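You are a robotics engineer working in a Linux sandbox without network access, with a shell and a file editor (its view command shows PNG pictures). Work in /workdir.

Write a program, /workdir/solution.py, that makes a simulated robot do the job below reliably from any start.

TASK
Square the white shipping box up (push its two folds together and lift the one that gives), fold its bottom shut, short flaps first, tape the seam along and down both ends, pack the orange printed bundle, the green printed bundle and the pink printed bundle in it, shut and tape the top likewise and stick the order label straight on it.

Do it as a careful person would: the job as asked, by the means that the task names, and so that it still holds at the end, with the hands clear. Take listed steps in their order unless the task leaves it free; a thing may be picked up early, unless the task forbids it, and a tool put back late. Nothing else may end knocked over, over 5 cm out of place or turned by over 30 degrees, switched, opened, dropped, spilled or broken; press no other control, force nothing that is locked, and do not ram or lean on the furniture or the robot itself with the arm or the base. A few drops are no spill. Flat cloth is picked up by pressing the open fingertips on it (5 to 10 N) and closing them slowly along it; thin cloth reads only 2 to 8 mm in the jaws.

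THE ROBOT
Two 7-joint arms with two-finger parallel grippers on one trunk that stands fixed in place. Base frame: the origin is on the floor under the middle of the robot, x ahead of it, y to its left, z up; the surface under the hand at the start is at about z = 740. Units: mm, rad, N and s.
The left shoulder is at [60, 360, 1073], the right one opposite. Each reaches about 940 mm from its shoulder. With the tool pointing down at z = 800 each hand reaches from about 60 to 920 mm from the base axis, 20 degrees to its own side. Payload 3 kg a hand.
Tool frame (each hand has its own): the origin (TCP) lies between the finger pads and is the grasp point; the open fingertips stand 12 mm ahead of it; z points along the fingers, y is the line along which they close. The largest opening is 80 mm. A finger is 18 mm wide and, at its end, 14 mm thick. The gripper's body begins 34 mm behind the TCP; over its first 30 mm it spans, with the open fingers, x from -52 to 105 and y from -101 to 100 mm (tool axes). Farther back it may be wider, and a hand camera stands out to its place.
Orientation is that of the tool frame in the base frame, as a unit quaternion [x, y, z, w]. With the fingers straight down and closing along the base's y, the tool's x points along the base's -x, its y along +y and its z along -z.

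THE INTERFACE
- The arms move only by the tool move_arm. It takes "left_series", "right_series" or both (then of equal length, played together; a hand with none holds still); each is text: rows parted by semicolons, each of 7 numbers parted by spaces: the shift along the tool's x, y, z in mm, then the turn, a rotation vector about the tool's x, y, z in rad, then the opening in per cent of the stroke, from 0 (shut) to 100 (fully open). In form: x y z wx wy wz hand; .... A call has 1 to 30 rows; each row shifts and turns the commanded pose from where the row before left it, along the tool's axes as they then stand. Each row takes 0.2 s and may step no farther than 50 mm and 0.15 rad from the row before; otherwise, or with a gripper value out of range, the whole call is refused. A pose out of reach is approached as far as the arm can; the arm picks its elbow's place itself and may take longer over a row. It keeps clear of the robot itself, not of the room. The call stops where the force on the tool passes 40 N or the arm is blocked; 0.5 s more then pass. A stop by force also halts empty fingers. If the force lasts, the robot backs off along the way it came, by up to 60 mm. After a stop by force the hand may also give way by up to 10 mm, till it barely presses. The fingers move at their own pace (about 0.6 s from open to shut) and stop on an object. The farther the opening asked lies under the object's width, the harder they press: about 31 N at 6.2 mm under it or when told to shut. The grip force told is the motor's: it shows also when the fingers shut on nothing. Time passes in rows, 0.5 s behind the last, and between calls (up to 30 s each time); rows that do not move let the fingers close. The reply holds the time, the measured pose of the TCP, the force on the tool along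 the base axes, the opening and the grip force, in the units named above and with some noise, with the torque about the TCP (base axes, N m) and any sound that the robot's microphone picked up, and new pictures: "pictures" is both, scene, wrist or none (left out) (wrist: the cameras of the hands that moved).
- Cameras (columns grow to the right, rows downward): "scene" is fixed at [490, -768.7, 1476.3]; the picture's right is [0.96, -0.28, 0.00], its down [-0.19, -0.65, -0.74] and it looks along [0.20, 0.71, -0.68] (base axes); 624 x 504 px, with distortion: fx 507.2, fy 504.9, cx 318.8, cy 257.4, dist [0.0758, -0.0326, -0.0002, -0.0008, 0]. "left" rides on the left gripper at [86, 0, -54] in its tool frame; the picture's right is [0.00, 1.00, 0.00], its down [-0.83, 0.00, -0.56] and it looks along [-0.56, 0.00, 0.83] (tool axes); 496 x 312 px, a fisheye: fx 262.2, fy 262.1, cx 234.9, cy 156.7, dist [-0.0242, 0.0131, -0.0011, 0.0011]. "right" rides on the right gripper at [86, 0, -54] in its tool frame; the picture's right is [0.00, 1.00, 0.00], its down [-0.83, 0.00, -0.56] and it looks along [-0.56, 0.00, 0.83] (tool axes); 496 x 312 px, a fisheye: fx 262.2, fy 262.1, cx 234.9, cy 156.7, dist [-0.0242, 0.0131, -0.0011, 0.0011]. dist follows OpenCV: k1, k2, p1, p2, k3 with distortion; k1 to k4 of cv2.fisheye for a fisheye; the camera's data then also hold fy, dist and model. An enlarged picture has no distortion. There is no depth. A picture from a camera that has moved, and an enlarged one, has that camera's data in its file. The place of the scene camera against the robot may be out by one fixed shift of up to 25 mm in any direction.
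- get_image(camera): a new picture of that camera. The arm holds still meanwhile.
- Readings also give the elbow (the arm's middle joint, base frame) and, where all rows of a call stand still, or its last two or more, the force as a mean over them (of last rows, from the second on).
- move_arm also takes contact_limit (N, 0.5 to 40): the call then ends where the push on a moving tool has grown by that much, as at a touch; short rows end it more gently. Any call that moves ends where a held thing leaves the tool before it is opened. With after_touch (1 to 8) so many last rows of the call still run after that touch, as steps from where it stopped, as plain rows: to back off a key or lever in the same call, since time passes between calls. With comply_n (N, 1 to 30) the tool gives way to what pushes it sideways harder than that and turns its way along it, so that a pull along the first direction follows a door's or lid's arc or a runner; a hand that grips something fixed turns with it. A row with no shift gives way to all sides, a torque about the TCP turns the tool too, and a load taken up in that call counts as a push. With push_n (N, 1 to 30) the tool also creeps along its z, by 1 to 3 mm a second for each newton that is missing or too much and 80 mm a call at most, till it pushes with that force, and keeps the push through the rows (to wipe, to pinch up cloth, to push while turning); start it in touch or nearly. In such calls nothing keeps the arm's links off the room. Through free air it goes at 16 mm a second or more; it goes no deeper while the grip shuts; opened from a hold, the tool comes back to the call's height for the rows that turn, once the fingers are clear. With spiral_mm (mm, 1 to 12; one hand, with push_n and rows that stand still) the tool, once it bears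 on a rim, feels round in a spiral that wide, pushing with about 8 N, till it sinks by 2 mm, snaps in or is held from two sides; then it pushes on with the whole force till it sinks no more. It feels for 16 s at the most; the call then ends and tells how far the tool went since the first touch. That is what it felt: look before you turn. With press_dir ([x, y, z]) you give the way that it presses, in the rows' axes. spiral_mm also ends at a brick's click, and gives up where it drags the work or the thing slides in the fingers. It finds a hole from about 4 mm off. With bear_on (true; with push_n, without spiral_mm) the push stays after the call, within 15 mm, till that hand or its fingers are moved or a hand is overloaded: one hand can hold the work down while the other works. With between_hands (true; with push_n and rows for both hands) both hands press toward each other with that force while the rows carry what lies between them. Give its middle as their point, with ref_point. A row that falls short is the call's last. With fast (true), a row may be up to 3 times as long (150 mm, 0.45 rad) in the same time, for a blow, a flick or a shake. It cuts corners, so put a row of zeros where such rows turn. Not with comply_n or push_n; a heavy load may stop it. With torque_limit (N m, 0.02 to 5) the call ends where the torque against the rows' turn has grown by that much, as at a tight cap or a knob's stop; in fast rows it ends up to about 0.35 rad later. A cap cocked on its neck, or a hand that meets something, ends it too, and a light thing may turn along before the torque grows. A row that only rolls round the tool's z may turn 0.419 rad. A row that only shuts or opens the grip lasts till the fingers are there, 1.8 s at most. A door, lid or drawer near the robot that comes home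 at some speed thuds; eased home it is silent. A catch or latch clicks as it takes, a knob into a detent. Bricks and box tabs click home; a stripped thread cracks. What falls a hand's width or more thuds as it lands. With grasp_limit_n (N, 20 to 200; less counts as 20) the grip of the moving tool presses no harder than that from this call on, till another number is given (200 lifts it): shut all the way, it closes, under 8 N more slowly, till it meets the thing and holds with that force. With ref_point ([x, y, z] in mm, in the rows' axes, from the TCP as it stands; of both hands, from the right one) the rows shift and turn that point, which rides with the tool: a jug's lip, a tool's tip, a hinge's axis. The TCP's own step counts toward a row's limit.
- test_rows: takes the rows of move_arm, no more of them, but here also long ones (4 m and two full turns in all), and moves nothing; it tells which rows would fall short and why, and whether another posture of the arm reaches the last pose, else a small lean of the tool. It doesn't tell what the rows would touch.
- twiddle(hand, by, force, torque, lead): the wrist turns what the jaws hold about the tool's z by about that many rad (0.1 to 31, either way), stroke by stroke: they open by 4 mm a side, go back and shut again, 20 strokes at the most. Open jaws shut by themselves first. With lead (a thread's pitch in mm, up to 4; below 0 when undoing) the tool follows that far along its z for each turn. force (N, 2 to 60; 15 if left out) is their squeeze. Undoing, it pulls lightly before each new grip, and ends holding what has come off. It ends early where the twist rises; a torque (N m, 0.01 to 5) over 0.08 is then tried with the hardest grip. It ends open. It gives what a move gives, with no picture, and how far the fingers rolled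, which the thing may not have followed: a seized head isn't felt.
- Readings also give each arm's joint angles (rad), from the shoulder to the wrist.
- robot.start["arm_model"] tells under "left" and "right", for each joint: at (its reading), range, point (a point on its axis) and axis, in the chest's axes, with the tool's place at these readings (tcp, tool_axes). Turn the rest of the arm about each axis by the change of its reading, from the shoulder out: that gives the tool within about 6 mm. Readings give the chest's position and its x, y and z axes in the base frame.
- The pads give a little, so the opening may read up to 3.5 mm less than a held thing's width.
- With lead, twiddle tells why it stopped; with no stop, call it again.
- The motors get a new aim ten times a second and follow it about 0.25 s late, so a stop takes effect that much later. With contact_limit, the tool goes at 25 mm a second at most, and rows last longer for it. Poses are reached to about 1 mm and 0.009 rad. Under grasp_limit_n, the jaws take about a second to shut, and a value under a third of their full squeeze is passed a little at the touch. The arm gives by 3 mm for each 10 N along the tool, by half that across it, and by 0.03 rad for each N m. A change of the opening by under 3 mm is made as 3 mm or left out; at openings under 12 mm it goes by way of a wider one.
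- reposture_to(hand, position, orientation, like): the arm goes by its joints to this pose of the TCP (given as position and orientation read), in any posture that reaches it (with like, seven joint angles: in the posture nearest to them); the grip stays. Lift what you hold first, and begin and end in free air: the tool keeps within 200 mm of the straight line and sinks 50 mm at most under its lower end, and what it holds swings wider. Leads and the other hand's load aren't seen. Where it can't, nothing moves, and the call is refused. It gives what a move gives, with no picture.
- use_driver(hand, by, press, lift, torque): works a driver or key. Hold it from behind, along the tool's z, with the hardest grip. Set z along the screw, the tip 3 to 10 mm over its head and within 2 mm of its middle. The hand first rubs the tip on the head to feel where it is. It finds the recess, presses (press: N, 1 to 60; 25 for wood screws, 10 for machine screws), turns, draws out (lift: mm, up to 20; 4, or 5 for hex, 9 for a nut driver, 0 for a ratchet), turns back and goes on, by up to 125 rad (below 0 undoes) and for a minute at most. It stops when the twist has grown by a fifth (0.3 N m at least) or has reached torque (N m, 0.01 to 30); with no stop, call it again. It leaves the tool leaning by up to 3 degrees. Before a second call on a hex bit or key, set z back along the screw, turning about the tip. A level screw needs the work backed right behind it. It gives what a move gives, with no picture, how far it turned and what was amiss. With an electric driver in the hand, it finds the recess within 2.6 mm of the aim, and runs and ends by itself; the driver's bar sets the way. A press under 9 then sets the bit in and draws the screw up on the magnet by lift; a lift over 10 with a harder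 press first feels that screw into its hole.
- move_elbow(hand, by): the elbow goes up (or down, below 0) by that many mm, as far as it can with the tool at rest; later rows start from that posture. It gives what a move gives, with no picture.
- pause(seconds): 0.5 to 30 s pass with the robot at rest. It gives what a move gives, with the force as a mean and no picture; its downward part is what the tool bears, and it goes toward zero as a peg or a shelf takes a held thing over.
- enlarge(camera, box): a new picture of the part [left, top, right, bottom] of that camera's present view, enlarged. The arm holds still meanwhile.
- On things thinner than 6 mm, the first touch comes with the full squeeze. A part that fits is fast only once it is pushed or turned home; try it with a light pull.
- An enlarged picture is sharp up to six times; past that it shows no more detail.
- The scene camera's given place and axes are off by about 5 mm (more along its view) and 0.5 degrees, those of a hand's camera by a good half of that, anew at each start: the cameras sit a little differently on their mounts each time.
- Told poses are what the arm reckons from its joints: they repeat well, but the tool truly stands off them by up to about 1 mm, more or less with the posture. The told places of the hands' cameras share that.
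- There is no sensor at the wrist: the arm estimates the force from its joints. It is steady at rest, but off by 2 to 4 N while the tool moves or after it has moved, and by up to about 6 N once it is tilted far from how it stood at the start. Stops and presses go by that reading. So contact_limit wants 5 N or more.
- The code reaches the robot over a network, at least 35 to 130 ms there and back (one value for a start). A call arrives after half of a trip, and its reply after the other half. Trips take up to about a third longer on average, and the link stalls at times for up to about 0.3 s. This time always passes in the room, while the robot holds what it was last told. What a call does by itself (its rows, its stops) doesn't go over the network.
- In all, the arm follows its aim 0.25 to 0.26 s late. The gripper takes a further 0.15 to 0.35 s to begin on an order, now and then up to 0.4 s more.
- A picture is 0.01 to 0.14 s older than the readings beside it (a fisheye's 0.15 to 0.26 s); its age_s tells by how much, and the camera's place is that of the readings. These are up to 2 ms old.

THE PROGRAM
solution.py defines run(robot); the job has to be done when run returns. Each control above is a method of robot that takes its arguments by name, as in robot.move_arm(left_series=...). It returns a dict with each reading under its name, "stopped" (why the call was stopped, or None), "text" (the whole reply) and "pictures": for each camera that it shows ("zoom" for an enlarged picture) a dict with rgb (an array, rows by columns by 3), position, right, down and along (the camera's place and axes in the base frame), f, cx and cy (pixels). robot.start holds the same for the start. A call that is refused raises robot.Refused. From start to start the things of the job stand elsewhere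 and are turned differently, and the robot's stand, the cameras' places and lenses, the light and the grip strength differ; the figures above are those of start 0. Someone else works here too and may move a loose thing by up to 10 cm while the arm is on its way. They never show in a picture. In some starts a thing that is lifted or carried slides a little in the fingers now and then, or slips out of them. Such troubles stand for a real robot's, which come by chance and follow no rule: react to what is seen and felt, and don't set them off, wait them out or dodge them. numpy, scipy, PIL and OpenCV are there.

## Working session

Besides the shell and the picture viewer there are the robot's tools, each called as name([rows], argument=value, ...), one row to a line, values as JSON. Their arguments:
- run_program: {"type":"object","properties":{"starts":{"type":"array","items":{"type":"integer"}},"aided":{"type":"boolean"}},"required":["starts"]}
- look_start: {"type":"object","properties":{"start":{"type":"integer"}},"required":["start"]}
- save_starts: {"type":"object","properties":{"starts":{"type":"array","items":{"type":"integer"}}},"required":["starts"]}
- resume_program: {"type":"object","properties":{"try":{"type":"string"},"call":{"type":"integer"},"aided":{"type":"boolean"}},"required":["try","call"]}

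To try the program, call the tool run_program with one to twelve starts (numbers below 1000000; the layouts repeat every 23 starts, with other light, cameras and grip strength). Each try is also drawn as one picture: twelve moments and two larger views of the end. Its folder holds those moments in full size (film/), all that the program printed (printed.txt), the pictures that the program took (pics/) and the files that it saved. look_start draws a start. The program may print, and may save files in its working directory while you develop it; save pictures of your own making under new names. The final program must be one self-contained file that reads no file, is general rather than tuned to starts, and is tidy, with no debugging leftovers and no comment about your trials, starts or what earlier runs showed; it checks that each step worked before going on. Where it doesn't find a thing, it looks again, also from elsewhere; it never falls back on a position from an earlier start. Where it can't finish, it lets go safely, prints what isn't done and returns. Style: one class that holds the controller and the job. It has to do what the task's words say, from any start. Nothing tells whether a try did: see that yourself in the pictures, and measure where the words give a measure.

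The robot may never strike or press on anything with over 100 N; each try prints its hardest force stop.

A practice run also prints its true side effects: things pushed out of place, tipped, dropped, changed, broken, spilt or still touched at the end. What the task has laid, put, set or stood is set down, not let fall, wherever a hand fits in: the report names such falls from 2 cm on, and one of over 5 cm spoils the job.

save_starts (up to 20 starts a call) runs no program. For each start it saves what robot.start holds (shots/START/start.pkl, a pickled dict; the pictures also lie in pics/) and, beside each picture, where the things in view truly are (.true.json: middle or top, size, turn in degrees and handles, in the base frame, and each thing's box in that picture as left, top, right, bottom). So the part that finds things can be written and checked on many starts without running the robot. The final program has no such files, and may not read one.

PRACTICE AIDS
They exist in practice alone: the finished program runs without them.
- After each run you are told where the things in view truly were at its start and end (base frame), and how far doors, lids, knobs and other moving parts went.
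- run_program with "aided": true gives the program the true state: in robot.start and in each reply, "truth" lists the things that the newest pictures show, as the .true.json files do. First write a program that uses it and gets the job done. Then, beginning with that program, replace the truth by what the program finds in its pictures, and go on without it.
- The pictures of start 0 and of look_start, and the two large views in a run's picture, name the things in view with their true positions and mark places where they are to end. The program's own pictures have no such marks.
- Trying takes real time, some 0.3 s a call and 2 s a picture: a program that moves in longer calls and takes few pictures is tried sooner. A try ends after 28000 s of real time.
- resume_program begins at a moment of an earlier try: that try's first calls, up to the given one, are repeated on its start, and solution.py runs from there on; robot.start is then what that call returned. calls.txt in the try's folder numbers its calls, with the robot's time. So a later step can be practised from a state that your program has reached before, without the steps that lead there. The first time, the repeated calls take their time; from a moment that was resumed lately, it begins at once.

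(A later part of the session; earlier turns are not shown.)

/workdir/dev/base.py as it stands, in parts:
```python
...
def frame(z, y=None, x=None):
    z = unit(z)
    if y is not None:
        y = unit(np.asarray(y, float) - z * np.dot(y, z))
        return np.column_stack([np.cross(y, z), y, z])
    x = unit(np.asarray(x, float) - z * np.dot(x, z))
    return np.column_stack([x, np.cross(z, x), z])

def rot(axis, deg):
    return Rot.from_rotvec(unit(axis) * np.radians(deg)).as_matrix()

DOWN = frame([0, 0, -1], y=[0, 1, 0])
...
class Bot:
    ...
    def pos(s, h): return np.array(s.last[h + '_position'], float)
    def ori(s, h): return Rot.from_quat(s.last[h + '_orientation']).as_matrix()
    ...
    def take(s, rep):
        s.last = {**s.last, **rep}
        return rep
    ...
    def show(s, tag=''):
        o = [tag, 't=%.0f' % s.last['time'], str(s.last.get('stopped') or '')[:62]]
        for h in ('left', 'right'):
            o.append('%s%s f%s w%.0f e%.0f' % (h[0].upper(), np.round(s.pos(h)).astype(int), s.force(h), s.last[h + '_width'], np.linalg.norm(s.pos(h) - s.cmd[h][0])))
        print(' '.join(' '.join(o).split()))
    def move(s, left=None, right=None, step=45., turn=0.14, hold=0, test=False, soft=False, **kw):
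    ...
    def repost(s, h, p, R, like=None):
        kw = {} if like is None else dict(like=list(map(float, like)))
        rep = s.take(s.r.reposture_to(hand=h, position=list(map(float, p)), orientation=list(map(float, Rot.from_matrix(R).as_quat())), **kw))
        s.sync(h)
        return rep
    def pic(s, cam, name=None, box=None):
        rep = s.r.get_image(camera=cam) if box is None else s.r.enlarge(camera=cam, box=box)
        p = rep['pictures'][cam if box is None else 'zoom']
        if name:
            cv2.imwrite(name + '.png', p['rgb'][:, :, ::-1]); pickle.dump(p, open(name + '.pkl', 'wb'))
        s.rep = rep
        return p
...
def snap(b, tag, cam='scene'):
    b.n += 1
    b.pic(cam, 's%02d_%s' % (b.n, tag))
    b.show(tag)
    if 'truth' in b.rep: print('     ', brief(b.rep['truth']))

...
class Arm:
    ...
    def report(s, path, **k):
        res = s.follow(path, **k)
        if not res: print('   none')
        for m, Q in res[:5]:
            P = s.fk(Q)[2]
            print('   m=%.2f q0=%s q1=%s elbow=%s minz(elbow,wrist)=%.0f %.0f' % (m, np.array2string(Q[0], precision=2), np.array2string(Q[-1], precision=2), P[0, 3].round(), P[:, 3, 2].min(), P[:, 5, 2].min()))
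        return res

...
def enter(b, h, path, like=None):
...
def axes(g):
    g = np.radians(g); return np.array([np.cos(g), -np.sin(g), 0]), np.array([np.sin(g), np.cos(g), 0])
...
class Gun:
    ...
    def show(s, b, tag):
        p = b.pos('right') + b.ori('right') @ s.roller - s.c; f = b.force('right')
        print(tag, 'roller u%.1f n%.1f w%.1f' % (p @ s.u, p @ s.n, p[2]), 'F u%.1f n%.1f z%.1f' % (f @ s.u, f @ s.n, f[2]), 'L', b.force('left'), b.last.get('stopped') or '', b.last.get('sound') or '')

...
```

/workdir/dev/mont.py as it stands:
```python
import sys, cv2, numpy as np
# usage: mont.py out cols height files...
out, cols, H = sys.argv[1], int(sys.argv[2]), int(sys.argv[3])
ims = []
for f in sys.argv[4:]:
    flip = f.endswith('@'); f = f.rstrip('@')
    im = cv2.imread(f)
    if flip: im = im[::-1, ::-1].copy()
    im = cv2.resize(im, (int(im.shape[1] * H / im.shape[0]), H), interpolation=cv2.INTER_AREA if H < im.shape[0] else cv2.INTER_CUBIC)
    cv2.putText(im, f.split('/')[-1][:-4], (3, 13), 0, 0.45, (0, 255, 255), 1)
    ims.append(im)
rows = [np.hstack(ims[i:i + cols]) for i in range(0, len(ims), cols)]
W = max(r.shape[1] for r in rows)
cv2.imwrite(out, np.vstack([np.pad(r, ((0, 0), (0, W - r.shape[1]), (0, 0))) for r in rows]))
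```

```bash
cd /workdir; sed -n '/^def job/,$p' runs/029_start0/solution.py | grep -v "^def run" | head -60; cat runs/029_start0/printed.txt | head -40; echo; sed -n '/^def job/,$p' runs/018_start0/solution.py | head -40
```

```text
def job(b, robot):
    C, GA = (655, -90), 20
    def pin(sg, c, g, z, o):
        u, n = axes(g); return (np.array([*c, z]) + sg * 136.5 * u, frame(-Z, x=-n), o)
    def both(f, seq, **k): b.move(left=[f(-1, *q) for q in seq], right=[f(1, *q) for q in seq], **k)
    both(pin, [((651, 15), 90, 1080, 40), ((651, 15), 90, 974, 40)])
    both(pin, [((651, 15), 90, 974, 0)], hold=4)
    both(pin, [((651, 15), 90, 990, 0)] + [(np.array((651, 15)) * (1 - s) + np.array(C) * s, 90 + (GA - 90) * s, 990, 0) for s in np.linspace(0, 1, 14)] + [(C, GA, 974, 0)], step=20, hold=1)
    both(pin, [(C, GA, 974, 40)], hold=4); both(pin, [(C, GA, 1015, 100)]); snap(b, 'yawed')
    u, n = axes(GA); c = np.array([*C, 909.])
    def f(sg, v, w, t=0):
        R = rot(np.cross(Z, sg * u), t if sg > 0 else 5) @ frame(-Z, x=-n)
        inner = np.sign(R[:, 1] @ (-sg * u))
        return (c + sg * (135 - v) * u + w * Z - R @ [0, 40 * inner, 12], R, 100)
    both(f, [(0, 95, -15), (-24, 95, -20), (-24, 50, -20)]); snap(b, 'near')
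    both(f, [(8, 45, -10), (20, 25, -3), (22, 0), (19, -20), (15, -36)], step=6, hold=1); snap(b, 'fold')
    b.take(robot.pause(seconds=30))
    both(f, [(22, 0), (20, 60, -5), (20, 130, -15)], step=10); snap(b, 'short')
    c[2] = 912
    def g(sg, psi, r, t, gap=0, du=0):
        R = rot(np.cross(Z, sg * n), t) @ frame(-Z, x=sg * n); a = np.radians(psi)
        e = np.cos(a) * Z - np.sin(a) * sg * n; m = np.sin(a) * Z + np.cos(a) * sg * n
        return (c + sg * 81.7 * n + du * u + r * e + (1.7 + 9 * abs(R[:, 0] @ m) + gap) * m - 12 * R[:, 2], R, 0)
    def go(l, r, **k): b.move(left=[g(1, *q) for q in l], right=[g(-1, *q) for q in r], **k)
    b.move(left=[([560, 200, 1100], rot(Z, a) @ frame(-Z, x=-n), 0) for a in (0, -90, -180)], right=[(None,), (None,), ([640, -250, 1100],)]); print(b.last['left_joint angles'])
    go([(0, 130, 15, 15), (0, 45, 15, 12)], [(0, 130, 15, 15), (0, 55, 15, 12)]); snap(b, 'lnear')
    go([(a, 45, 15) for a in (0, 5, 10, 12)], [(a, 55, 15) for a in (0, 10, 20, 30)], step=6, hold=1); snap(b, 'p1')
    go([(a, 45, 15) for a in (8, 4, 0)], [(a, 55 - max(0, a - 60) / 3, 22) for a in (40, 50, 60, 70, 80, 90)] + [(90, 45, 22, -3)], step=6, hold=1); snap(b, 'p2')
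    go([(a, 48, 22) for a in range(0, 91, 10)] + [(90, 48, 22, -3)], [(90, 45, 22, -3)], step=6, hold=1); snap(b, 'p3')
    b.take(robot.pause(seconds=30))
    s = [(a, 48, 22) for a in (80, 70, 60, 50)] + [(10, 130, 15)]; go(s, s, step=10); snap(b, 'lrel')
    def hold(w, s=-105, t=40):
        R = rot(np.cross(Z, -u), t) @ frame(-Z, x=-u)
        return (c + s * u + (w + 1.7) * Z - R @ [9, 0, 12], R, 60)
    b.move(right=[([640, -300, 1050], b.ori('right'), 100), ([640, -347, 950], DOWN, 100)])
    b.move(left=[hold(130, t=0), hold(80)]); print(b.last['left_joint angles'])
    b.move(left=[hold(-3)], step=6, hold=1); snap(b, 'hold')
    b.move(right=[([684, -346, 830], DOWN, 70), ([684, -346, 769],)], step=20); b.move(right=(None, None, 0), hold=4)
    b.move(right=[([684, -346, 1000],)], step=20); snap(b, 'lifted')
yawed t=216 L[ 526 -43 1015] f[-1.2 -0.9 -0.1] w80 e1 R[ 783 -137 1016] f[ 1.3 -0.4 -0.3] w80 e1
      BOX[627, -167, 866] y-20 t90 Bw=90 bbf=0 fbf=1 ftf=1 lbf=0 ltf=0 lw=90 rbf=0 rtf=0 rw=90
near t=217 L[466 -21 968] f[-1.8 0.8 0. ] w80 e1 R[ 836 -156 984] f[ 1.8 -1.2 1.3] w80 e1
      BOX[621, -165, 866] y-20 t90 Bw=90 bbf=0 fbf=1 lbf=2 ltf=0 lw=90 rbf=7 rtf=0 rw=90
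fold t=223 L[504 -35 884] f[ 2.3 -1.2 4. ] w80 e2 R[ 805 -143 887] f[-0.9 1.7 3.9] w80 e2
      BOX[627, -166, 866] y-20 t90 Bw=90 bbf=0 fbf=1 ftf=0 lbf=154 ltf=0 lw=90 rbf=154 rtf=0 rw=90
short t=258 L[ 508 -37 1047] f[ 0.3 0.4 -1.9] w80 e1 R[ 797 -142 1061] f[ 1.2 -1.1 -1.6] w80 e0
      BOX[626, -166, 866] y-20 t90 Bw=90 bbf=0 fbf=1 ftf=0 lbf=94 ltf=0 lw=90 rbf=94 rtf=0 rw=90
[0.377, -0.087, -0.066, 2.094, -0.005, 1.133, -1.614]
lnear t=267 L[692 10 969] f[-0.3 0.6 -0.3] w0 e1 R[ 618 -192 979] f[ 0.6 0.1 -1.4] w0 e1
      BOX[626, -166, 866] y-20 t90 Bw=90 bbf=0 btf=1 fbf=1 ftf=0 lbf=94 ltf=0 lw=90 rbf=94 rtf=0 rw=90
p1 t=269 L[686 -6 970] f[ 2.4 8.9 -1.1] w0 e5 R[ 633 -153 976] f[-2.4 -8.3 -0.1] w0 e3
      BOX[628, -162, 866] y-20 t90 Bw=90 bbf=13 btf=1 fbf=23 ftf=0 lbf=94 ltf=0 lw=90 rbf=94 rtf=0 rw=90
p2 t=273 L[688 -1 969] f[-0.7 0.1 -0.9] w0 e1 R[ 642 -127 932] f[-0.4 2.5 8.2] w0 e7
      BOX[625, -168, 866] y-20 t90 Bw=90 bbf=1 btf=-0 fbf=85 ftf=6 lbf=94 ltf=0 lw=90 rbf=94 rtf=0 rw=90
p3 t=278 L[669 -53 936] f[-3.6 5. 18. ] w0 e11 R[ 641 -129 927] f[-0.5 -0.7 0.1] w0 e2
      BOX[606, -220, 866] y-19 t90 Bw=92 bbf=-0 btf=-3 fbf=60 ftf=3 lbf=94 ltf=0 lw=88 rbf=94 rtf=0 rw=88
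lrel t=312 L[ 679 -22 1054] f[-0.1 0.2 -2. ] w0 e1 R[ 630 -158 1054] f[ 0.3 0.2 -0.4] w0 e1
      BOX[607, -220, 866] y-19 t90 Bw=92 bbf=1 btf=-1 fbf=49 ftf=2 lbf=94 ltf=0 lw=88 rbf=94 rw=88
[0.813, 0.204, -0.187, 2.168, -1.028, 0.171, 1.26]
FAIL t=322 stopped in row 13 (left hand): the force on the tool passed it L[553 -54 964] f[-1.6 2.5 -0.3] w48 e0 R[ 640 -347 950] f[ 0.4 -0.3 0.3] w80 e1
FAILED stopped in row 13 (left hand): the force on the tool passed its limit at 48 N (the readings are from after the stop); the commanded pose is now the measured one
failed t=322 stopped in row 13 (left hand): the force on the tool passed it L[553 -54 964] f[-1.6 2.5 -0.3] w48 e0 R[ 640 -347 950] f[ 0.4 -0.3 0.3] w80 e1
      BOX[608, -222, 866] y-19 t90 Bw=92 bbf=1 btf=-1 fbf=49 ftf=2 lbf=94 ltf=0 lw=88 rbf=94 rw=88
```

```bash
cd /workdir; tail -n 32 runs/018_start0/solution.py; cat runs/018_start0/printed.txt | head -30; cat dev/k1.py | head -60
```

```text
        res = A.follow(path)
        sg = 1 if h == 'left' else -1
        def score(r):
            P = A.fk(r[1])[2]
            return min(r[0], 0.45) - 0.05 * np.abs(r[1][0] - q).sum() + min(0, (sg * P[:, 3, 1]).min() - 200) / 500 + min(0, P[:, 3, 2].min() - 1100) / 500
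        like = max(res, key=score)[1][0]
    rep = b.repost(h, path[0][0], path[0][1], like)
    print('   enter', h, np.array2string(np.array(rep[h + '_joint angles']), precision=2), rep['stopped'] or '')
def sq(sg, c, half, yaw, roll, t, g=75):
    Q = rot([0, 0, 1], yaw) @ rot([0, 1, 0], roll)
    n = np.array([0, -sg, 0.]); d = np.array([0, 0, -1.]); t = np.radians(t)
    R = Q @ frame(np.cos(t) * n + np.sin(t) * d, x=-d)
    return (np.array(c, float) + Q @ [0, sg * half, 0] + R @ [9 * min(1, t * 10), 0, -12], R, g)
def run(robot):
    b = Bot(robot)
    c = np.array([607, 15, 854.]); T = 25
    b.move(right=[([420, -70, 900],), ([450, -300, 1100],)], left=[(None,), ([450, 380, 1100],)]); snap(b, 'clear')
    def way(s):
        a = np.radians(90 * s)
        return [607 + 73 * s, 15, 742 + 129 * np.sin(a) + 112 * np.cos(a) + 12 * min(1, 8 * s, 8 * (1 - s))]
    for h, sg in (('left', 1), ('right', -1)):
        path = [sq(sg, c + [0, 0, 250], 260, 0, -90, T)] + [sq(sg, way(s), 137, 0, -90 + 90 * s, T) for s in np.linspace(0, 1, 7)]
        enter(b, h, path)
    snap(b, 'in')
    def both(seq, **k): b.move(left=[sq(1, *q) for q in seq], right=[sq(-1, *q) for q in seq], **k)
    both([(c, 170, 0, -90, T), (c, 145, 0, -90, T)], step=20); snap(b, 'near')
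    both([(c, 134, 0, -90, T)], step=3, hold=2); snap(b, 'sq')
    both([(way(s), 134, 0, -90 + 90 * s, T) for s in np.linspace(0, .5, 9)], hold=2); snap(b, 'half')
    both([(way(s), 134, 0, -90 + 90 * s, T) for s in np.linspace(.5, 1, 9)], hold=2); snap(b, 'up')
    both([(way(1), 150, 0, 0, T)], step=3, hold=2); snap(b, 'let')
    both([(np.add(way(1), [0, 0, 130]), 220, 0, 0, T)]); snap(b, 'free')
    b.take(robot.pause(seconds=20)); snap(b, 'later')
clear t=156 L[ 450 380 1100] f[ 0.3 0.5 -0.5] w0 e1 R[ 448 -300 1099] f[-1.9 -0.4 -6.1] w64 e2
      BOX[607, 14, 742] y-90 t0 Bw=90 bbf=0 btf=0 lbf=0 ltf=0 lw=90 rbf=2 rtf=0 rw=90
   enter left [-0.63 -0.02  0.42  2.4   1.74  1.42 -0.82] 
   enter right [ 0.25 -0.03 -0.39  2.41  1.78  1.36 -0.83] 
in t=166 L[ 594 282 1104] f[-3.2 3.6 -4.1] w0 e1 R[ 594 -252 1104] f[-2. -0.2 -4.9] w64 e0
      BOX[607, 14, 742] y-90 t0 Bw=90 bbf=0 btf=0 lbf=0 ltf=0 lw=90 rbf=2 rtf=0 rw=90
near t=170 L[594 169 853] f[-2.6 5.9 -6.8] w60 e2 R[ 595 -139 854] f[-3.3 -3.2 -3.9] w60 e2
      BOX[607, 15, 742] y-90 t0 Bw=90 bbf=0 btf=0 fbf=1 lbf=0 ltf=0 lw=90 rbf=2 rtf=0 rw=90
sq t=172 L[595 168 853] f[-3.9 26.4 -2.6] w60 e12 R[ 596 -139 853] f[ -4. -23.1 -1.1] w60 e13
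      BOX[608, 15, 742] y-90 t0 Bw=90 bbf=0 btf=0 fbf=1 lbf=0 ltf=0 lw=90 rbf=2 rtf=0 rw=90
half t=175 L[636 168 933] f[-2.5 23.4 -5.6] w60 e12 R[ 637 -139 933] f[ -2.5 -21.1 -4. ] w60 e13
      BOX[566, 14, 845] y-90 t45 Bw=90 bbf=0 btf=0 fbf=1 lbf=0 ltf=0 lw=90 rbf=2 rtf=0 rw=90
up t=177 L[682 168 884] f[-2.1 20.1 -4.7] w60 e12 R[ 684 -139 884] f[ -2. -19.4 -2.4] w60 e13
      BOX[571, 15, 871] y-90 t90 Bw=90 bbf=0 btf=0 fbf=1 lbf=0 ltf=0 lw=90 rbf=2 rtf=0 rw=90
let t=180 L[680 172 884] f[-2.1 0.5 -4.7] w60 e0 R[ 682 -143 884] f[-2.4 -0.1 -1.9] w60 e2
      BOX[569, 15, 866] y-90 t90 Bw=90 bbf=0 btf=0 fbf=1 lbf=0 ltf=0 lw=90 rbf=1 rtf=0 rw=90
free t=181 L[ 679 242 1013] f[-2. 2.1 -4.8] w60 e1 R[ 680 -213 1014] f[-1.6 -0.1 -2.4] w60 e1
      BOX[569, 15, 866] y-90 t90 Bw=90 bbf=0 fbf=1 lbf=0 ltf=0 lw=90 rbf=1 rtf=0 rw=90
later t=202 L[ 680 242 1014] f[-2.5 2.3 -4.5] w60 e0 R[ 680 -213 1014] f[-1.7 -0.3 -2. ] w60 e1
      BOX[569, 15, 866] y-90 t90 Bw=90 bbf=0 fbf=1 lbf=0 ltf=0 lw=90 rbf=1 rtf=0 rw=90
exec(open('/workdir/dev/base.py').read())
st=pickle.load(open('/workdir/shots/0/start.pkl','rb'))
A={h:Arm(st,h) for h in ('left','right')}
np.set_printoptions(precision=2)
a=A['right']; print(a.pt.round(), a.tcp.round())
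for t in (0,-10,-20):
  o=[]
  for z in (780,850,920,990,1060,1130):
    for d in range(900,600,-5):
        R=rot([0,1,0],t)@DOWN
        r=a.follow([(np.array([60+d,-360,z]),R)],n=20)
        r=[x for x in r if x[1][0][3]>0.5]
        if r: o.append((z,d)); break
  print(t,o)
```

```bash
cd /workdir; cat >> dev/base.py <<'EOF'

def squeeze(c, nrm, half, roll_axis, roll, t, g=75):
    """open fingertips on the face whose outward normal is nrm; roll 0 = camera up"""
    Q = rot(roll_axis, roll); a = np.radians(t)
    R = Q @ frame(-np.cos(a) * nrm - np.sin(a) * Z, x=Z)
    return (np.array(c, float) + half * nrm - R @ [9 * np.clip(a * 8, -1, 1), 0, 12], R, g)
EOF
python - <<'EOF'
exec(open('/workdir/dev/base.py').read())
st=pickle.load(open('/workdir/shots/0/start.pkl','rb'))
A={h:Arm(st,h) for h in ('left','right')}
for c,g in (((656,-84),19),((700,-40),10)):
  u,n=axes(g)
  for sgn in (-1,1):
    for h,sg in (('left',1),('right',-1)):
        path=[squeeze([*c,1100],sg*n,200,n,sgn*180,-15),squeeze([*c,970],sg*n,150,n,sgn*180,-15),squeeze([*c,840],sg*n,83,n,sgn*180,-15)]+[squeeze([*c,925],sg*n,83,n,sgn*180*(1-s),-15+45*s) for s in np.linspace(0,1,13)]+[squeeze([*c,815],sg*n,83,n,0,30)]
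        print(c,sgn,h); A[h].report(path,n=100)
EOF
```

```text
(656, -84) -1 left
   m=0.67 q0=[ 0.09  0.71 -0.06  1.26  1.25  1.73 -2.04] q1=[ 0.36  1.   -0.09  1.35  1.22  1.28  0.84] elbow=[ 328.  340. 1259.] minz(elbow,wrist)=1157 947
   m=0.45 q0=[-0.54  0.94  0.99  1.32  0.57  1.38 -1.82] q1=[0.04 1.03 0.37 1.38 0.85 1.07 0.95] elbow=[ 337.  447. 1222.] minz(elbow,wrist)=1112 932
   m=0.40 q0=[-2.46 -1.03  2.    1.27  2.01  2.19 -2.02] q1=[-2.28 -1.24  2.25  1.35  1.87  1.71  0.83] elbow=[ 330.  235. 1207.] minz(elbow,wrist)=1102 943
   m=0.05 q0=[ 2.45 -1.25 -1.76  1.34  0.12  1.28 -1.6 ] q1=[ 2.82 -1.27 -2.24  1.42  0.23  0.89  1.23] elbow=[ 347.  490. 1159.] minz(elbow,wrist)=1055 914
(656, -84) -1 right
   m=0.70 q0=[-0.99 -0.07  0.78  2.34  1.49  1.34 -2.26] q1=[-0.68  0.84  0.88  2.12  1.35  0.4   0.53] elbow=[ 128. -358. 1393.] minz(elbow,wrist)=1245 968
   m=0.69 q0=[ 0.14 -0.05 -0.33  2.34  1.45  1.28 -2.26] q1=[0.12 0.57 0.02 2.12 1.74 0.9  0.51] elbow=[ 124. -378. 1393.] minz(elbow,wrist)=1285 965
   m=0.68 q0=[-1.9   0.31  1.79  2.35  1.27  1.03 -2.21] q1=[-0.74  0.9   0.95  2.13  1.28  0.34  0.56] elbow=[ 111. -461. 1380.] minz(elbow,wrist)=1217 967
   m=0.64 q0=[ 1.49  0.31 -1.78  2.34  1.63  1.57 -2.26] q1=[ 0.59  0.64 -0.48  2.13  1.89  1.13  0.57] elbow=[ 147. -286. 1379.] minz(elbow,wrist)=1245 960
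   m=0.38 q0=[ 1.42 -0.89 -1.41  2.42  0.71  0.58 -1.9 ] q1=[ 2.33 -0.98 -2.11  2.15  1.15  0.25  0.62] elbow=[ 105. -607. 1282.] minz(elbow,wrist)=1115 954
(656, -84) 1 left
   none
(656, -84) 1 right
   none
(700, -40) -1 left
   m=0.71 q0=[ 0.04  0.63 -0.09  1.39  1.29  1.65 -2.06] q1=[ 0.27  0.97 -0.06  1.4   1.27  1.2   0.85] elbow=[ 312.  356. 1280.] minz(elbow,wrist)=1168 948
   m=0.51 q0=[-0.64  0.83  0.92  1.44  0.71  1.3  -1.88] q1=[-0.04  1.01  0.38  1.42  0.92  1.    0.94] elbow=[ 314.  465. 1250.] minz(elbow,wrist)=1127 936
   m=0.42 q0=[-2.45 -0.99  1.96  1.4   2.01  2.14 -2.03] q1=[-2.33 -1.22  2.25  1.4   1.91  1.65  0.86] elbow=[ 325.  239. 1221.] minz(elbow,wrist)=1109 943
   m=0.10 q0=[ 2.29 -1.27 -1.7   1.48  0.07  1.14 -1.56] q1=[ 2.76 -1.21 -2.29  1.47  0.35  0.8   1.19] elbow=[ 323.  534. 1158.] minz(elbow,wrist)=1053 913
(700, -40) -1 right
   m=0.93 q0=[ 0.08  0.22 -0.22  2.    1.42  1.41 -2.2 ] q1=[0.13 0.73 0.05 1.83 1.51 0.93 0.68] elbow=[ 209. -366. 1364.] minz(elbow,wrist)=1245 960
   m=0.72 q0=[ 0.97  0.58 -1.3   2.    1.76  1.82 -2.19] q1=[ 0.58  0.8  -0.48  1.84  1.76  1.21  0.7 ] elbow=[ 233. -247. 1326.] minz(elbow,wrist)=1196 953
   m=0.72 q0=[-1.03  0.37  1.01  2.02  1.17  1.14 -2.13] q1=[-0.39  0.86  0.64  1.86  1.14  0.61  0.77] elbow=[ 199. -456. 1353.] minz(elbow,wrist)=1194 956
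   m=0.52 q0=[-2.09 -0.85  1.65  2.02  1.97  2.05 -2.13] q1=[-2.27 -0.98  2.3   1.86  1.98  1.45  0.76] elbow=[ 251. -190. 1277.] minz(elbow,wrist)=1162 949
   m=0.29 q0=[ 1.79 -1.03 -1.61  2.1   0.41  0.7  -1.71] q1=[ 2.57 -1.   -2.28  1.89  0.87  0.46  0.9 ] elbow=[ 200. -607. 1235.] minz(elbow,wrist)=1093 930
(700, -40) 1 left
   none
(700, -40) 1 right
   none
```

```bash
cd /workdir; tail -1 runs/037_start0/calls.txt; cat > dev/e1.py <<'EOF'
def job(b, robot):
    c, g = (654.5, -84), 19; u, n = axes(g)
    def P(sg, z, half, s): return squeeze([*c, z], sg * n, half, n, -180 * (1 - s), -15 + 45 * s)
    def both(seq, **k): b.move(left=[P(1, *q) for q in seq], right=[P(-1, *q) for q in seq], **k)
    b.move(left=([550, 300, 1150],), right=([600, -346, 1150], DOWN))
    b.repost('left', *P(1, 1130, 230, 0)[:2], [0.09, 0.6, -0.06, 1.4, 1.25, 1.7, -2.04]); b.repost('right', *P(-1, 1130, 230, 0)[:2], [0.14, 0, -0.3, 2.3, 1.45, 1.3, -2.26]); snap(b, 'in')
    both([(970, 150, 0), (845, 110, 0)], step=30); snap(b, 'near')
    both([(845, 83.4 - 6, 0)], step=4, hold=2); snap(b, 'sq')
    both([(925, 77.4, 0)], step=10); both([(925, 77.4, s) for s in np.linspace(0, .5, 17)], hold=1); snap(b, 'half')
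    both([(925, 77.4, s) for s in np.linspace(.5, 1, 17)], hold=1); snap(b, 'over')
    both([(815, 77.4, 1)], step=10, hold=1); both([(808, 77.4, 1)], step=3, hold=2); snap(b, 'down')
    both([(808, 100, 1)], step=4); both([(950, 200, 1)]); snap(b, 'free')
EOF
cat dev/base.py dev/e1.py > solution.py
```

```text
250 542.4 s move_arm
```

resume_program(try="036_start0", call=198, aided=true)

```text
start 0: the program ran to its end; ended at 512 s after 19 calls; force stops 0; side effects: none; picture: runs/039_start0/film.png
truly, at the start (base frame, mm): white shipping box middle [703.0, 70.0, 742.0], turned -90.0 degrees; orange printed bundle middle [728.0, 265.0, 754.0], turned 1.0 degrees; white shipping box inside top [663.0, 70.0, 823.0], turned -90.0 degrees; green printed bundle middle [734.0, 340.0, 754.0], turned -1.0 degrees; pink printed bundle middle [692.0, 502.0, 754.0], turned 147.0 degrees; order label middle [773.0, -465.0, 815.0], turned -90.0 degrees; white shipping box right bottom flap middle [621.0, -145.0, 745.0], turned to -0.0 degrees (shut 90.0, open 0.0); white shipping box right wall middle [703.0, -145.0, 745.0], turned to 2.0 degrees (shut 90.0, open 0.0); red tape gun middle [742.0, -326.0, 769.0], turned 2.0 degrees; white shipping box back bottom flap middle [617.0, -90.0, 751.0], turned to 0.0 degrees (shut 90.0, open 0.0); white shipping box back wall middle [703.0, -90.0, 751.0], turned to 178.0 degrees (shut 90.0, open 0.0); white shipping box right top flap middle [785.0, -145.0, 745.0], turned to -0.0 degrees (shut 90.0, open 0.0); white shipping box back top flap middle [789.0, -90.0, 751.0], turned to 0.0 degrees (shut 90.0, open 0.0); white shipping box left bottom flap middle [621.0, 125.0, 748.0], turned to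 0.0 degrees (shut 90.0, open 0.0); label feeder middle [799.0, -465.0, 777.0], turned -90.0 degrees; white shipping box left wall middle [703.0, 125.0, 748.0], turned to 2.0 degrees (shut 90.0, open 0.0)
truly, at the end (base frame, mm): white shipping box middle [627.0, -160.0, 787.0], turned 161.0 degrees; orange printed bundle middle [728.0, 265.0, 754.0], turned 1.0 degrees; green printed bundle middle [734.0, 340.0, 754.0], turned -1.0 degrees; pink printed bundle middle [692.0, 502.0, 754.0], turned 147.0 degrees; order label middle [773.0, -465.0, 815.0], turned -90.0 degrees; white shipping box front top flap middle [627.0, -160.0, 874.0], turned to -0.1 degrees (shut 90.0, open 0.0); white shipping box back top flap middle [677.0, -6.0, 874.0], turned to 1.4 degrees (shut 90.0, open 0.0); white shipping box back wall middle [677.0, -5.0, 787.0], turned to 91.1 degrees (shut 90.0, open 0.0); red tape gun middle [735.0, -345.0, 769.0], turned 3.0 degrees; white shipping box left top flap middle [781.0, -127.0, 870.0], turned to 0.0 degrees (shut 90.0, open 0.0); white shipping box right top flap middle [523.0, -38.0, 870.0], turned to 0.0 degrees (shut 90.0, open 0.0); white shipping box back bottom flap middle [664.0, -43.0, 742.0], turned to 90.3 degrees (shut 90.0, open 0.0); white shipping box front bottom flap middle [640.0, -122.0, 742.0], turned to 90.3 degrees (shut 90.0, open 0.0); white shipping box left wall middle [781.0, -127.0, 787.0], turned to 88.9 degrees (shut 90.0, open 0.0); white shipping box right wall middle [523.0, -37.0, 787.0], turned to 88.9 degrees (shut 90.0, open 0.0); white shipping box left bottom flap middle [743.0, -115.0, 747.0], turned to 91.4 degrees (shut 90.0, open 0.0)
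truly, parts that move: white shipping box right bottom flap turns from 90 (shut) to 0 (open) degrees: -0 at the start, -0 to 93.5 on the way, 92.3 at the end; white shipping box right wall turns from 90 (shut) to 0 (open) degrees: 2 at the start, 2 to 88.9 on the way, 88.9 at the end; white shipping box back bottom flap turns from 90 (shut) to 0 (open) degrees: 0 at the start, 0 to 90.4 on the way, 90.3 at the end; white shipping box back wall turns from 90 (shut) to 0 (open) degrees: 178 at the start, 91.1 to 178 on the way, 91.1 at the end; white shipping box right top flap turns from 90 (shut) to 0 (open) degrees: -0 at the start, -0 to -0 on the way, 0 at the end; white shipping box back top flap turns from 90 (shut) to 0 (open) degrees: 0 at the start, 0 to 1.8 on the way, 1.4 at the end; white shipping box left bottom flap turns from 90 (shut) to 0 (open) degrees: 0 at the start, 0 to 94.5 on the way, 91.4 at the end; white shipping box left wall turns from 90 (shut) to 0 (open) degrees: 2 at the start, 2 to 88.9 on the way, 88.9 at the end
in t=488 L[ 734 147 1124] f[-3.1 1.4 -4.1] w32 e1 R[ 575 -315 1124] f[-1.8 0.6 -2.8] w56 e0
      BOX[628, -161, 866] y-19 t90 Bw=91 bbf=90 btf=2 fbf=90 ftf=-0 lbf=94 lw=89 rbf=94 rw=89
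near t=491 L[694 35 840] f[-3.6 2.2 -3.3] w60 e2 R[ 613 -201 840] f[-1.7 -1.3 -4.1] w60 e1
      BOX[628, -161, 866] y-19 t90 Bw=91 bbf=90 btf=2 fbf=90 ftf=-0 lbf=94 ltf=0 lw=89 rbf=94 rw=89
sq t=494 L[686 10 840] f[ 0.4 11.3 -1.3] w60 e7 R[ 624 -176 839] f[ -6.1 -11.3 -1.6] w60 e5
      BOX[629, -161, 866] y-19 t90 Bw=91 bbf=90 btf=2 fbf=90 ftf=-0 lbf=94 ltf=0 lw=89 rbf=94 rw=89
half t=500 L[693 7 924] f[-1.3 13.7 -4.5] w60 e8 R[ 631 -177 924] f[ -6.9 -12.4 -6.7] w60 e5
      BOX[666, -173, 922] y162 t90 Bw=91 bbf=90 btf=2 fbf=90 ftf=-0 lbf=93 ltf=0 lw=89 rtf=0 rw=89
over t=504 L[687 11 924] f[ 0.9 11.2 -3.7] w60 e8 R[ 624 -176 922] f[ -5.1 -11. -3.5] w60 e5
      BOX[627, -159, 884] y161 t90 Bw=91 bbf=90 btf=2 fbf=90 ftf=-0 lbf=92 ltf=0 lw=89 rtf=0 rw=89
down t=509 L[687 11 808] f[ 1.6 10.5 0.6] w60 e8 R[ 624 -176 807] f[ -5.4 -12.9 1.5] w60 e5
      BOX[628, -160, 787] y161 t90 Bw=91 bbf=90 btf=2 fbf=90 ftf=-0 lbf=91 ltf=0 lw=89 rtf=0 rw=89
free t=512 L[723 120 948] f[-2.6 2.4 -2.9] w60 e2 R[ 584 -287 947] f[-1.6 -0.8 -2.9] w60 e1
      BOX[627, -160, 787] y161 t90 Bw=91 bbf=90 btf=1 fbf=90 ftf=-0 lbf=91 ltf=0 lw=89 rtf=0 rw=89
```

```bash
cd /workdir; tail -1 runs/039_start0/calls.txt; cat > dev/e1.py <<'EOF'
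def job(b, robot):
    u, n = axes(19); c = np.array([652, -82.7, 832.5])
    def tip(sg, v, w, t):
        R = rot(np.cross(Z, sg * n), t) @ frame(-Z, x=sg * n)
        return (c + sg * (81.7 + v) * n + w * Z - 12 * R[:, 2], R, 0)
    def both(seq, **k): b.move(left=[tip(1, *q) for q in seq], right=[tip(-1, *q) for q in seq], **k)
    b.move(left=(b.pos('left') + [0, 50, 180],), right=(b.pos('right') + [0, -20, 180],))
    for h, sg in (('left', 1), ('right', -1)):
        enter(b, h, [tip(sg, 100, 280, 15), tip(sg, -20, 120, 15), tip(sg, -20, 60, 15), tip(sg, 30, -30, 0)])
    both([(-22, 120, 15), (-22, 58, 15)]); snap(b, 'near')
    both([(-5, 58, 12), (15, 52, 8), (30, 38, 4), (38, 18, 0), (38, 0, 0), (36, -5, 0)], step=6, hold=1); snap(b, 'a')
    both([(38, 70, 0)], step=10); snap(b, 'rest')
    both([(36, 0, 0), (32, -18, 0)], step=6, hold=1); snap(b, 'b')
    both([(36, 0, 0), (38, 70, 0)], step=10); snap(b, 'rest')
    both([(36, 0, 0), (32, -18, 0), (27, -32, 0)], step=6, hold=1); snap(b, 'c')
    both([(36, 0, 0), (38, 70, 0)], step=10); snap(b, 'rest')
    b.take(robot.pause(seconds=30)); snap(b, 'rest30')
EOF
cat dev/base.py dev/e1.py > solution.py
```

```text
217 512.3 s get_image
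```

resume_program(try="039_start0", call=217, aided=true)

```text
start 0: the program ran to its end; ended at 577 s after 19 calls; force stops 0; side effects: none; picture: runs/040_start0/film.png
truly, at the start (base frame, mm): white shipping box middle [703.0, 70.0, 742.0], turned -90.0 degrees; orange printed bundle middle [728.0, 265.0, 754.0], turned 1.0 degrees; white shipping box inside top [663.0, 70.0, 823.0], turned -90.0 degrees; green printed bundle middle [734.0, 340.0, 754.0], turned -1.0 degrees; pink printed bundle middle [692.0, 502.0, 754.0], turned 147.0 degrees; order label middle [773.0, -465.0, 815.0], turned -90.0 degrees; white shipping box right bottom flap middle [621.0, -145.0, 745.0], turned to -0.0 degrees (shut 90.0, open 0.0); white shipping box right wall middle [703.0, -145.0, 745.0], turned to 2.0 degrees (shut 90.0, open 0.0); red tape gun middle [742.0, -326.0, 769.0], turned 2.0 degrees; white shipping box back bottom flap middle [617.0, -90.0, 751.0], turned to 0.0 degrees (shut 90.0, open 0.0); white shipping box back wall middle [703.0, -90.0, 751.0], turned to 178.0 degrees (shut 90.0, open 0.0); white shipping box right top flap middle [785.0, -145.0, 745.0], turned to -0.0 degrees (shut 90.0, open 0.0); white shipping box back top flap middle [789.0, -90.0, 751.0], turned to 0.0 degrees (shut 90.0, open 0.0); white shipping box left bottom flap middle [621.0, 125.0, 748.0], turned to 0.0 degrees (shut 90.0, open 0.0); label feeder middle [799.0, -465.0, 777.0], turned -90.0 degrees; white shipping box left wall middle [703.0, 125.0, 748.0], turned to 2.0 degrees (shut 90.0, open 0.0)
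truly, at the end (base frame, mm): white shipping box middle [624.0, -160.0, 787.0], turned 161.0 degrees; orange printed bundle middle [728.0, 265.0, 754.0], turned 1.0 degrees; white shipping box inside top [650.0, -83.0, 748.0], turned 161.0 degrees; green printed bundle middle [734.0, 340.0, 754.0], turned -1.0 degrees; pink printed bundle middle [692.0, 502.0, 754.0], turned 147.0 degrees; order label middle [773.0, -465.0, 815.0], turned -90.0 degrees; white shipping box back top flap middle [687.0, 33.0, 841.0], turned to -78.6 degrees (shut 90.0, open 0.0); white shipping box front top flap middle [611.0, -198.0, 841.0], turned to -79.3 degrees (shut 90.0, open 0.0); white shipping box back wall middle [674.0, -5.0, 787.0], turned to 91.1 degrees (shut 90.0, open 0.0); white shipping box left top flap middle [778.0, -127.0, 870.0], turned to 0.0 degrees (shut 90.0, open 0.0); white shipping box right top flap middle [520.0, -38.0, 870.0], turned to 0.0 degrees (shut 90.0, open 0.0); white shipping box back bottom flap middle [661.0, -43.0, 742.0], turned to 90.2 degrees (shut 90.0, open 0.0); white shipping box front bottom flap middle [637.0, -122.0, 742.0], turned to 90.3 degrees (shut 90.0, open 0.0); white shipping box left wall middle [778.0, -127.0, 787.0], turned to 88.9 degrees (shut 90.0, open 0.0); white shipping box right wall middle [520.0, -38.0, 787.0], turned to 88.9 degrees (shut 90.0, open 0.0); white shipping box left bottom flap middle [740.0, -115.0, 746.0], turned to 90.7 degrees (shut 90.0, open 0.0)
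truly, parts that move: white shipping box right bottom flap turns from 90 (shut) to 0 (open) degrees: -0 at the start, -0 to 90.5 on the way, 90.2 at the end; white shipping box right wall turns from 90 (shut) to 0 (open) degrees: 2 at the start, 2 to 88.9 on the way, 88.9 at the end; white shipping box back bottom flap turns from 90 (shut) to 0 (open) degrees: 0 at the start, 0 to 90.4 on the way, 90.2 at the end; white shipping box back wall turns from 90 (shut) to 0 (open) degrees: 178 at the start, 91.1 to 178 on the way, 91.1 at the end; white shipping box right top flap turns from 90 (shut) to 0 (open) degrees: -0 at the start, -0 to -0 on the way, 0 at the end; white shipping box back top flap turns from 90 (shut) to 0 (open) degrees: 0 at the start, -150 to 1.8 on the way, -78.6 at the end; white shipping box left bottom flap turns from 90 (shut) to 0 (open) degrees: 0 at the start, 0 to 94.5 on the way, 90.7 at the end; white shipping box left wall turns from 90 (shut) to 0 (open) degrees: 2 at the start, 2 to 88.9 on the way, 88.9 at the end
   enter left [ 0.23  0.5   0.12  1.25  0.2   1.39 -1.6 ] 
   enter right [ 0.22 -0.12 -0.09  2.1   0.26  1.05 -1.23] 
near t=524 L[672 -25 903] f[-0.1 0.4 -0.6] w0 e2 R[ 631 -142 903] f[-0.6 0.2 -0.3] w0 e1
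      BOX[627, -160, 787] y161 t90 Bw=91 bbf=90 btf=1 fbf=90 ftf=-0 lbf=91 ltf=0 lw=89 rtf=0 rw=89
a t=529 L[693 31 846] f[ 0.1 7.4 11.5] w0 e7 R[ 613 -197 844] f[-2.1 -8.1 10.6] w0 e5
      BOX[626, -161, 787] y161 t90 Bw=91 bbf=90 btf=-92 fbf=90 ftf=-95 lbf=91 ltf=0 lw=89 rtf=0 rw=89
rest t=531 L[690 29 915] f[-0.9 0.5 -1.9] w0 e1 R[ 612 -195 914] f[ 1.3 -0.3 -0.8] w0 e1
      BOX[626, -160, 787] y161 t90 Bw=91 bbf=90 btf=-46 fbf=90 ftf=-48 lbf=91 ltf=0 lw=89 rbf=90 rtf=0 rw=89
b t=535 L[690 26 832] f[-0.8 7.2 10.7] w0 e6 R[ 615 -190 831] f[-2.4 -4.1 10.7] w0 e5
      BOX[626, -160, 787] y161 t90 Bw=91 bbf=90 btf=-123 fbf=90 ftf=-124 lbf=91 ltf=0 lw=89 rtf=0 rw=89
rest t=538 L[690 29 915] f[-0.4 0. -0.6] w0 e2 R[ 613 -195 915] f[ 1.2 0. -0.5] w0 e1
      BOX[625, -160, 787] y161 t90 Bw=91 bbf=90 btf=-63 fbf=90 ftf=-64 lbf=91 ltf=0 lw=89 rbf=90 rtf=0 rw=89
c t=543 L[689 20 817] f[1.9 5.6 6.1] w0 e5 R[ 616 -185 816] f[-1.4 -6.6 6.4] w0 e4
      BOX[625, -160, 787] y161 t90 Bw=91 bbf=90 btf=-150 fbf=90 ftf=-151 lbf=91 ltf=0 lw=89 rtf=0 rw=89
rest t=546 L[690 28 916] f[-0.8 -0.2 -1.2] w0 e3 R[ 613 -193 916] f[ 0.8 -1.1 0.2] w0 e3
      BOX[624, -160, 787] y161 t90 Bw=91 bbf=90 btf=-79 fbf=90 ftf=-79 lbf=91 ltf=0 lw=89 rbf=90 rtf=0 rw=89
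rest30 t=576 L[690 28 916] f[-0.9 -0.1 -1. ] w0 e3 R[ 613 -193 916] f[ 0.7 -1.1 0.2] w0 e3
      BOX[624, -160, 787] y161 t90 Bw=91 bbf=90 btf=-79 fbf=90 ftf=-79 lbf=91 ltf=0 lw=89 rbf=90 rtf=0 rw=89
```

```bash
cd /workdir; tail -1 runs/040_start0/calls.txt; cat > dev/e1.py <<'EOF'
def job(b, robot):
    u, n = axes(19); c = np.array([649.5, -82.7, 748])
    b.move(left=[([680, 200, 1000],)], right=[([600, -330, 1050],)])
    D = 65; GR = 9
    for (x, y, yaw), off, roll in (((728, 265, 1), 40, 8), ((734, 340, -1), -40, -8), ((692, 502, -33), 0, 0)):
        e = np.array([np.cos(np.radians(yaw)), np.sin(np.radians(yaw)), 0]); R = frame(-Z, x=e)
        P = np.array([x, y, 768 - GR + 12]) - D * e
        b.move(left=[(P + 120 * Z, R, 70), (P + 25 * Z,)]); b.move(left=(P,), step=8); b.move(left=(None, None, 0), hold=4); b.show('grip')
        b.move(left=(P + 30 * Z,), step=8); b.move(left=(P + 220 * Z,), step=25)
        def at(zt, pitch):
            Q = rot(u, roll) @ rot(n, pitch) @ frame(-Z, x=u)
            ctr = np.array([D, 0, 12 - GR + 14.])
            tipc = Q @ (np.array([0, 0, 12.]) - ctr)
            return (c + (-tipc @ u * 0 + tipc @ u) * u + off * n + (zt - 748) * Z - Q @ [0, 0, 12], Q, 0)
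        b.move(left=[at(980, 7), at(830, 7)], step=25); snap(b, 'over')
        b.move(left=[at(775, 7)], step=4, contact_limit=5); snap(b, 'low'); print('    tips', (b.pos('left') + 12 * b.ori('left')[:, 2])[2], [(t['name'][:5], t['centre'], t['tilt']) for t in b.rep['truth'] if 'bundle' in t['name']])
        b.move(left=(None, None, 60), hold=3); b.move(left=(b.pos('left') + 190 * Z,), step=25); snap(b, 'out')
        b.pic('left', 'l%d' % off)
        print('    ', [(t['name'][:5], round((t['centre'] - c) @ u), round((t['centre'] - c) @ n), t['centre'][2], t['yaw'], t['tilt']) for t in b.rep['truth'] if 'bundle' in t['name']])
EOF
cat dev/base.py dev/e1.py > solution.py; python -c "
exec(open('/workdir/dev/base.py').read()); u,n=axes(19); print(rot(u,8)@-Z @ n*10, (rot(n,7)@u)*10)"
```

```text
236 576.6 s get_image
1.3917310096006543 [ 9.4 -3.2 -1.2]
```

resume_program(try="040_start0", call=234, aided=true)

```text
start 0: the program ran to its end; ended at 617 s after 41 calls; force stops 0; side effects: none; picture: runs/041_start0/film.png
truly, at the start (base frame, mm): white shipping box middle [703.0, 70.0, 742.0], turned -90.0 degrees; orange printed bundle middle [728.0, 265.0, 754.0], turned 1.0 degrees; white shipping box inside top [663.0, 70.0, 823.0], turned -90.0 degrees; green printed bundle middle [734.0, 340.0, 754.0], turned -1.0 degrees; pink printed bundle middle [692.0, 502.0, 754.0], turned 147.0 degrees; order label middle [773.0, -465.0, 815.0], turned -90.0 degrees; white shipping box right bottom flap middle [621.0, -145.0, 745.0], turned to -0.0 degrees (shut 90.0, open 0.0); white shipping box right wall middle [703.0, -145.0, 745.0], turned to 2.0 degrees (shut 90.0, open 0.0); red tape gun middle [742.0, -326.0, 769.0],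 turned 2.0 degrees; white shipping box back bottom flap middle [617.0, -90.0, 751.0], turned to 0.0 degrees (shut 90.0, open 0.0); white shipping box back wall middle [703.0, -90.0, 751.0], turned to 178.0 degrees (shut 90.0, open 0.0); white shipping box right top flap middle [785.0, -145.0, 745.0], turned to -0.0 degrees (shut 90.0, open 0.0); white shipping box back top flap middle [789.0, -90.0, 751.0], turned to 0.0 degrees (shut 90.0, open 0.0); white shipping box left bottom flap middle [621.0, 125.0, 748.0], turned to 0.0 degrees (shut 90.0, open 0.0); label feeder middle [799.0, -465.0, 777.0], turned -90.0 degrees; white shipping box left wall middle [703.0, 125.0, 748.0], turned to 2.0 degrees (shut 90.0, open 0.0)
truly, at the end (base frame, mm): white shipping box middle [621.0, -159.0, 787.0], turned 161.0 degrees; orange printed bundle middle [663.0, -39.0, 761.0], turned -17.0 degrees; white shipping box inside top [649.0, -82.0, 748.0], turned 161.0 degrees; green printed bundle middle [633.0, -124.0, 761.0], turned -20.0 degrees; pink printed bundle middle [646.0, -82.0, 761.0], turned 161.0 degrees; order label middle [773.0, -465.0, 815.0], turned -90.0 degrees; white shipping box right top flap middle [518.0, -36.0, 870.0], turned to 0.0 degrees (shut 90.0, open 0.0); white shipping box front top flap middle [608.0, -197.0, 841.0], turned to -79.3 degrees (shut 90.0, open 0.0); white shipping box back top flap middle [686.0, 33.0, 841.0], turned to -78.5 degrees (shut 90.0, open 0.0); white shipping box right wall middle [518.0, -36.0, 787.0], turned to 88.9 degrees (shut 90.0, open 0.0); white shipping box back wall middle [673.0, -4.0, 787.0], turned to 91.1 degrees (shut 90.0, open 0.0); white shipping box left top flap middle [776.0, -127.0,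 870.0], turned to 0.0 degrees (shut 90.0, open 0.0); white shipping box right bottom flap middle [557.0, -49.0, 746.0], turned to 90.0 degrees (shut 90.0, open 0.0); white shipping box back bottom flap middle [660.0, -42.0, 742.0], turned to 90.1 degrees (shut 90.0, open 0.0); white shipping box front bottom flap middle [635.0, -121.0, 742.0], turned to 90.3 degrees (shut 90.0, open 0.0); white shipping box left wall middle [776.0, -127.0, 787.0], turned to 88.9 degrees (shut 90.0, open 0.0)
truly, parts that move: white shipping box right bottom flap turns from 90 (shut) to 0 (open) degrees: -0 at the start, -0 to 90.2 on the way, 90 at the end; white shipping box right wall turns from 90 (shut) to 0 (open) degrees: 2 at the start, 2 to 88.9 on the way, 88.9 at the end; white shipping box back bottom flap turns from 90 (shut) to 0 (open) degrees: 0 at the start, 0 to 90.2 on the way, 90.1 at the end; white shipping box back wall turns from 90 (shut) to 0 (open) degrees: 178 at the start, 91.1 to 178 on the way, 91.1 at the end; white shipping box right top flap turns from 90 (shut) to 0 (open) degrees: -0 at the start, -0 to -0 on the way, 0 at the end; white shipping box back top flap turns from 90 (shut) to 0 (open) degrees: 0 at the start, -150 to 1.4 on the way, -78.5 at the end; white shipping box left bottom flap turns from 90 (shut) to 0 (open) degrees: 0 at the start, 0 to 90.7 on the way, 90 at the end; white shipping box left wall turns from 90 (shut) to 0 (open) degrees: 2 at the start, 2 to 88.9 on the way, 88.9 at the end
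 bbf=90 btf=-79 ftf=-79 lbf=90 ltf=0 lw=89 rbf=90 rtf=0 rw=89
    tips 785.9888667096909 [('orang', [664.0, -43.0, 776.0], 9), ('green', [734.0, 340.0, 754.0], 0), ('pink ', [692.0, 502.0, 754.0], 0)]
out t=569 L[605 -27 988] f[-1.1 0.1 -0.6] w48 e2 R[ 600 -330 1049] f[1.4 0.9 0.4] w0 e1
      BOX[622, -157, 787] y160 t90 Bw=91 bbf=90 btf=-79 fbf=90 ftf=-79 lbf=90 ltf=0 lw=89 rbf=90 rtf=0 rw=89
     [('orang', 0, 42, 761.0, -17.0, 0), ('green', -58, 427, 754.0, -1.0, 0), ('pink ', -150, 567, 754.0, 147.0, 0)]
grip t=576 L[669 340 772] f[-0.5 -0.2 1.6] w42 e1 R[ 600 -330 1049] f[ 1.6 -0.7 0.6] w0 e1
over t=585 L[ 578 -100 843] f[-0.4 -0.7 -1.2] w42 e2 R[ 600 -330 1049] f[ 1.3 -0.5 0.4] w0 e1
      BOX[622, -157, 787] y160 t90 Bw=91 bbf=90 btf=-79 fbf=90 ftf=-79 lbf=90 ltf=0 rbf=90 rtf=0 rw=89
low t=587 stopped in row 8 (left hand): the force on the tool changed by L[ 578 -100 820] f[-1.1 0.3 -2.6] w42 e0 R[ 600 -330 1049] f[ 1.3 -0.2 0.3] w0 e1
      BOX[622, -157, 787] y160 t90 Bw=91 bbf=90 btf=-78 fbf=90 ftf=-79 lbf=90 lw=89 rbf=90 rtf=0 rw=89
    tips 807.8150665004572 [('orang', [662.0, -43.0, 761.0], 0), ('green', [636.0, -123.0, 794.0], 11), ('pink ', [692.0, 502.0, 754.0], 0)]
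out t=592 L[ 579 -99 1010] f[-0.6 0.8 -0.9] w48 e1 R[ 600 -330 1049] f[1.5 0. 0.3] w0 e1
      BOX[621, -159, 787] y161 t90 Bw=91 bbf=90 btf=-78 fbf=90 ftf=-79 ltf=0 lw=89 rbf=90 rtf=0 rw=89
     [('orang', -1, 39, 761.0, -16.0, 0), ('green', -2, -43, 761.0, -20.0, 0), ('pink ', -150, 567, 754.0, 147.0, 0)]
grip t=599 L[639 537 772] f[-0.8 0.2 1.8] w42 e2 R[ 600 -330 1049] f[ 1.4 -1.1 0.4] w0 e1
over t=610 L[591 -62 841] f[-0.4 -0.8 -0.7] w42 e1 R[ 600 -330 1049] f[ 1.1 -1.3 -0.2] w0 e1
      BOX[621, -159, 787] y161 t90 Bw=91 bbf=90 btf=-78 fbf=90 ftf=-79 lbf=90 ltf=0 rbf=90 rtf=0 rw=89
low t=613 stopped in row 11 (left hand): the force on the tool changed b L[591 -62 804] f[-0.2 0.5 -1. ] w42 e0 R[ 600 -330 1049] f[ 1.2 -1.3 -0.2] w0 e1
      BOX[621, -159, 787] y161 t90 Bw=91 bbf=90 btf=-78 fbf=90 ftf=-79 lbf=90 lw=89 rbf=90 rtf=0 rw=89
    tips 792.4864698768788 [('orang', [663.0, -39.0, 761.0], 0), ('green', [633.0, -123.0, 761.0], 0), ('pink ', [648.0, -82.0, 779.0], 7)]
out t=617 L[592 -64 995] f[-0.6 -0.3 0.3] w48 e2 R[ 600 -330 1049] f[ 1.1 -1.1 0.1] w0 e1
      BOX[621, -159, 787] y161 t90 Bw=91 bbf=90 btf=-78 fbf=90 ftf=-79 ltf=0 lw=89 rbf=90 rtf=0 rw=89
     [('orang', -1, 46, 761.0, -17.0, 0), ('green', -2, -44, 761.0, -20.0, 0), ('pink ', -4, 0, 761.0, 161.0, 0)]
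```

```bash
cd /workdir; cd runs/041_start0; ls; python ../../dev/mont.py /tmp/m.png 3 380 s02_low.png s05_low.png s08_low.png l40.png l-40.png l0.png; tail -1 calls.txt
```

```text
calls.txt
film
film.png
l-40.pkl
l-40.png
l0.pkl
l0.png
l40.pkl
l40.png
pics
printed.txt
s01_over.pkl
s01_over.png
s02_low.pkl
s02_low.png
s03_out.pkl
s03_out.png
s04_over.pkl
s04_over.png
s05_low.pkl
s05_low.png
s06_out.pkl
s06_out.png
s07_over.pkl
s07_over.png
s08_low.pkl
s08_low.png
s09_out.pkl
s09_out.png
solution.py
275 617.0 s get_image
```

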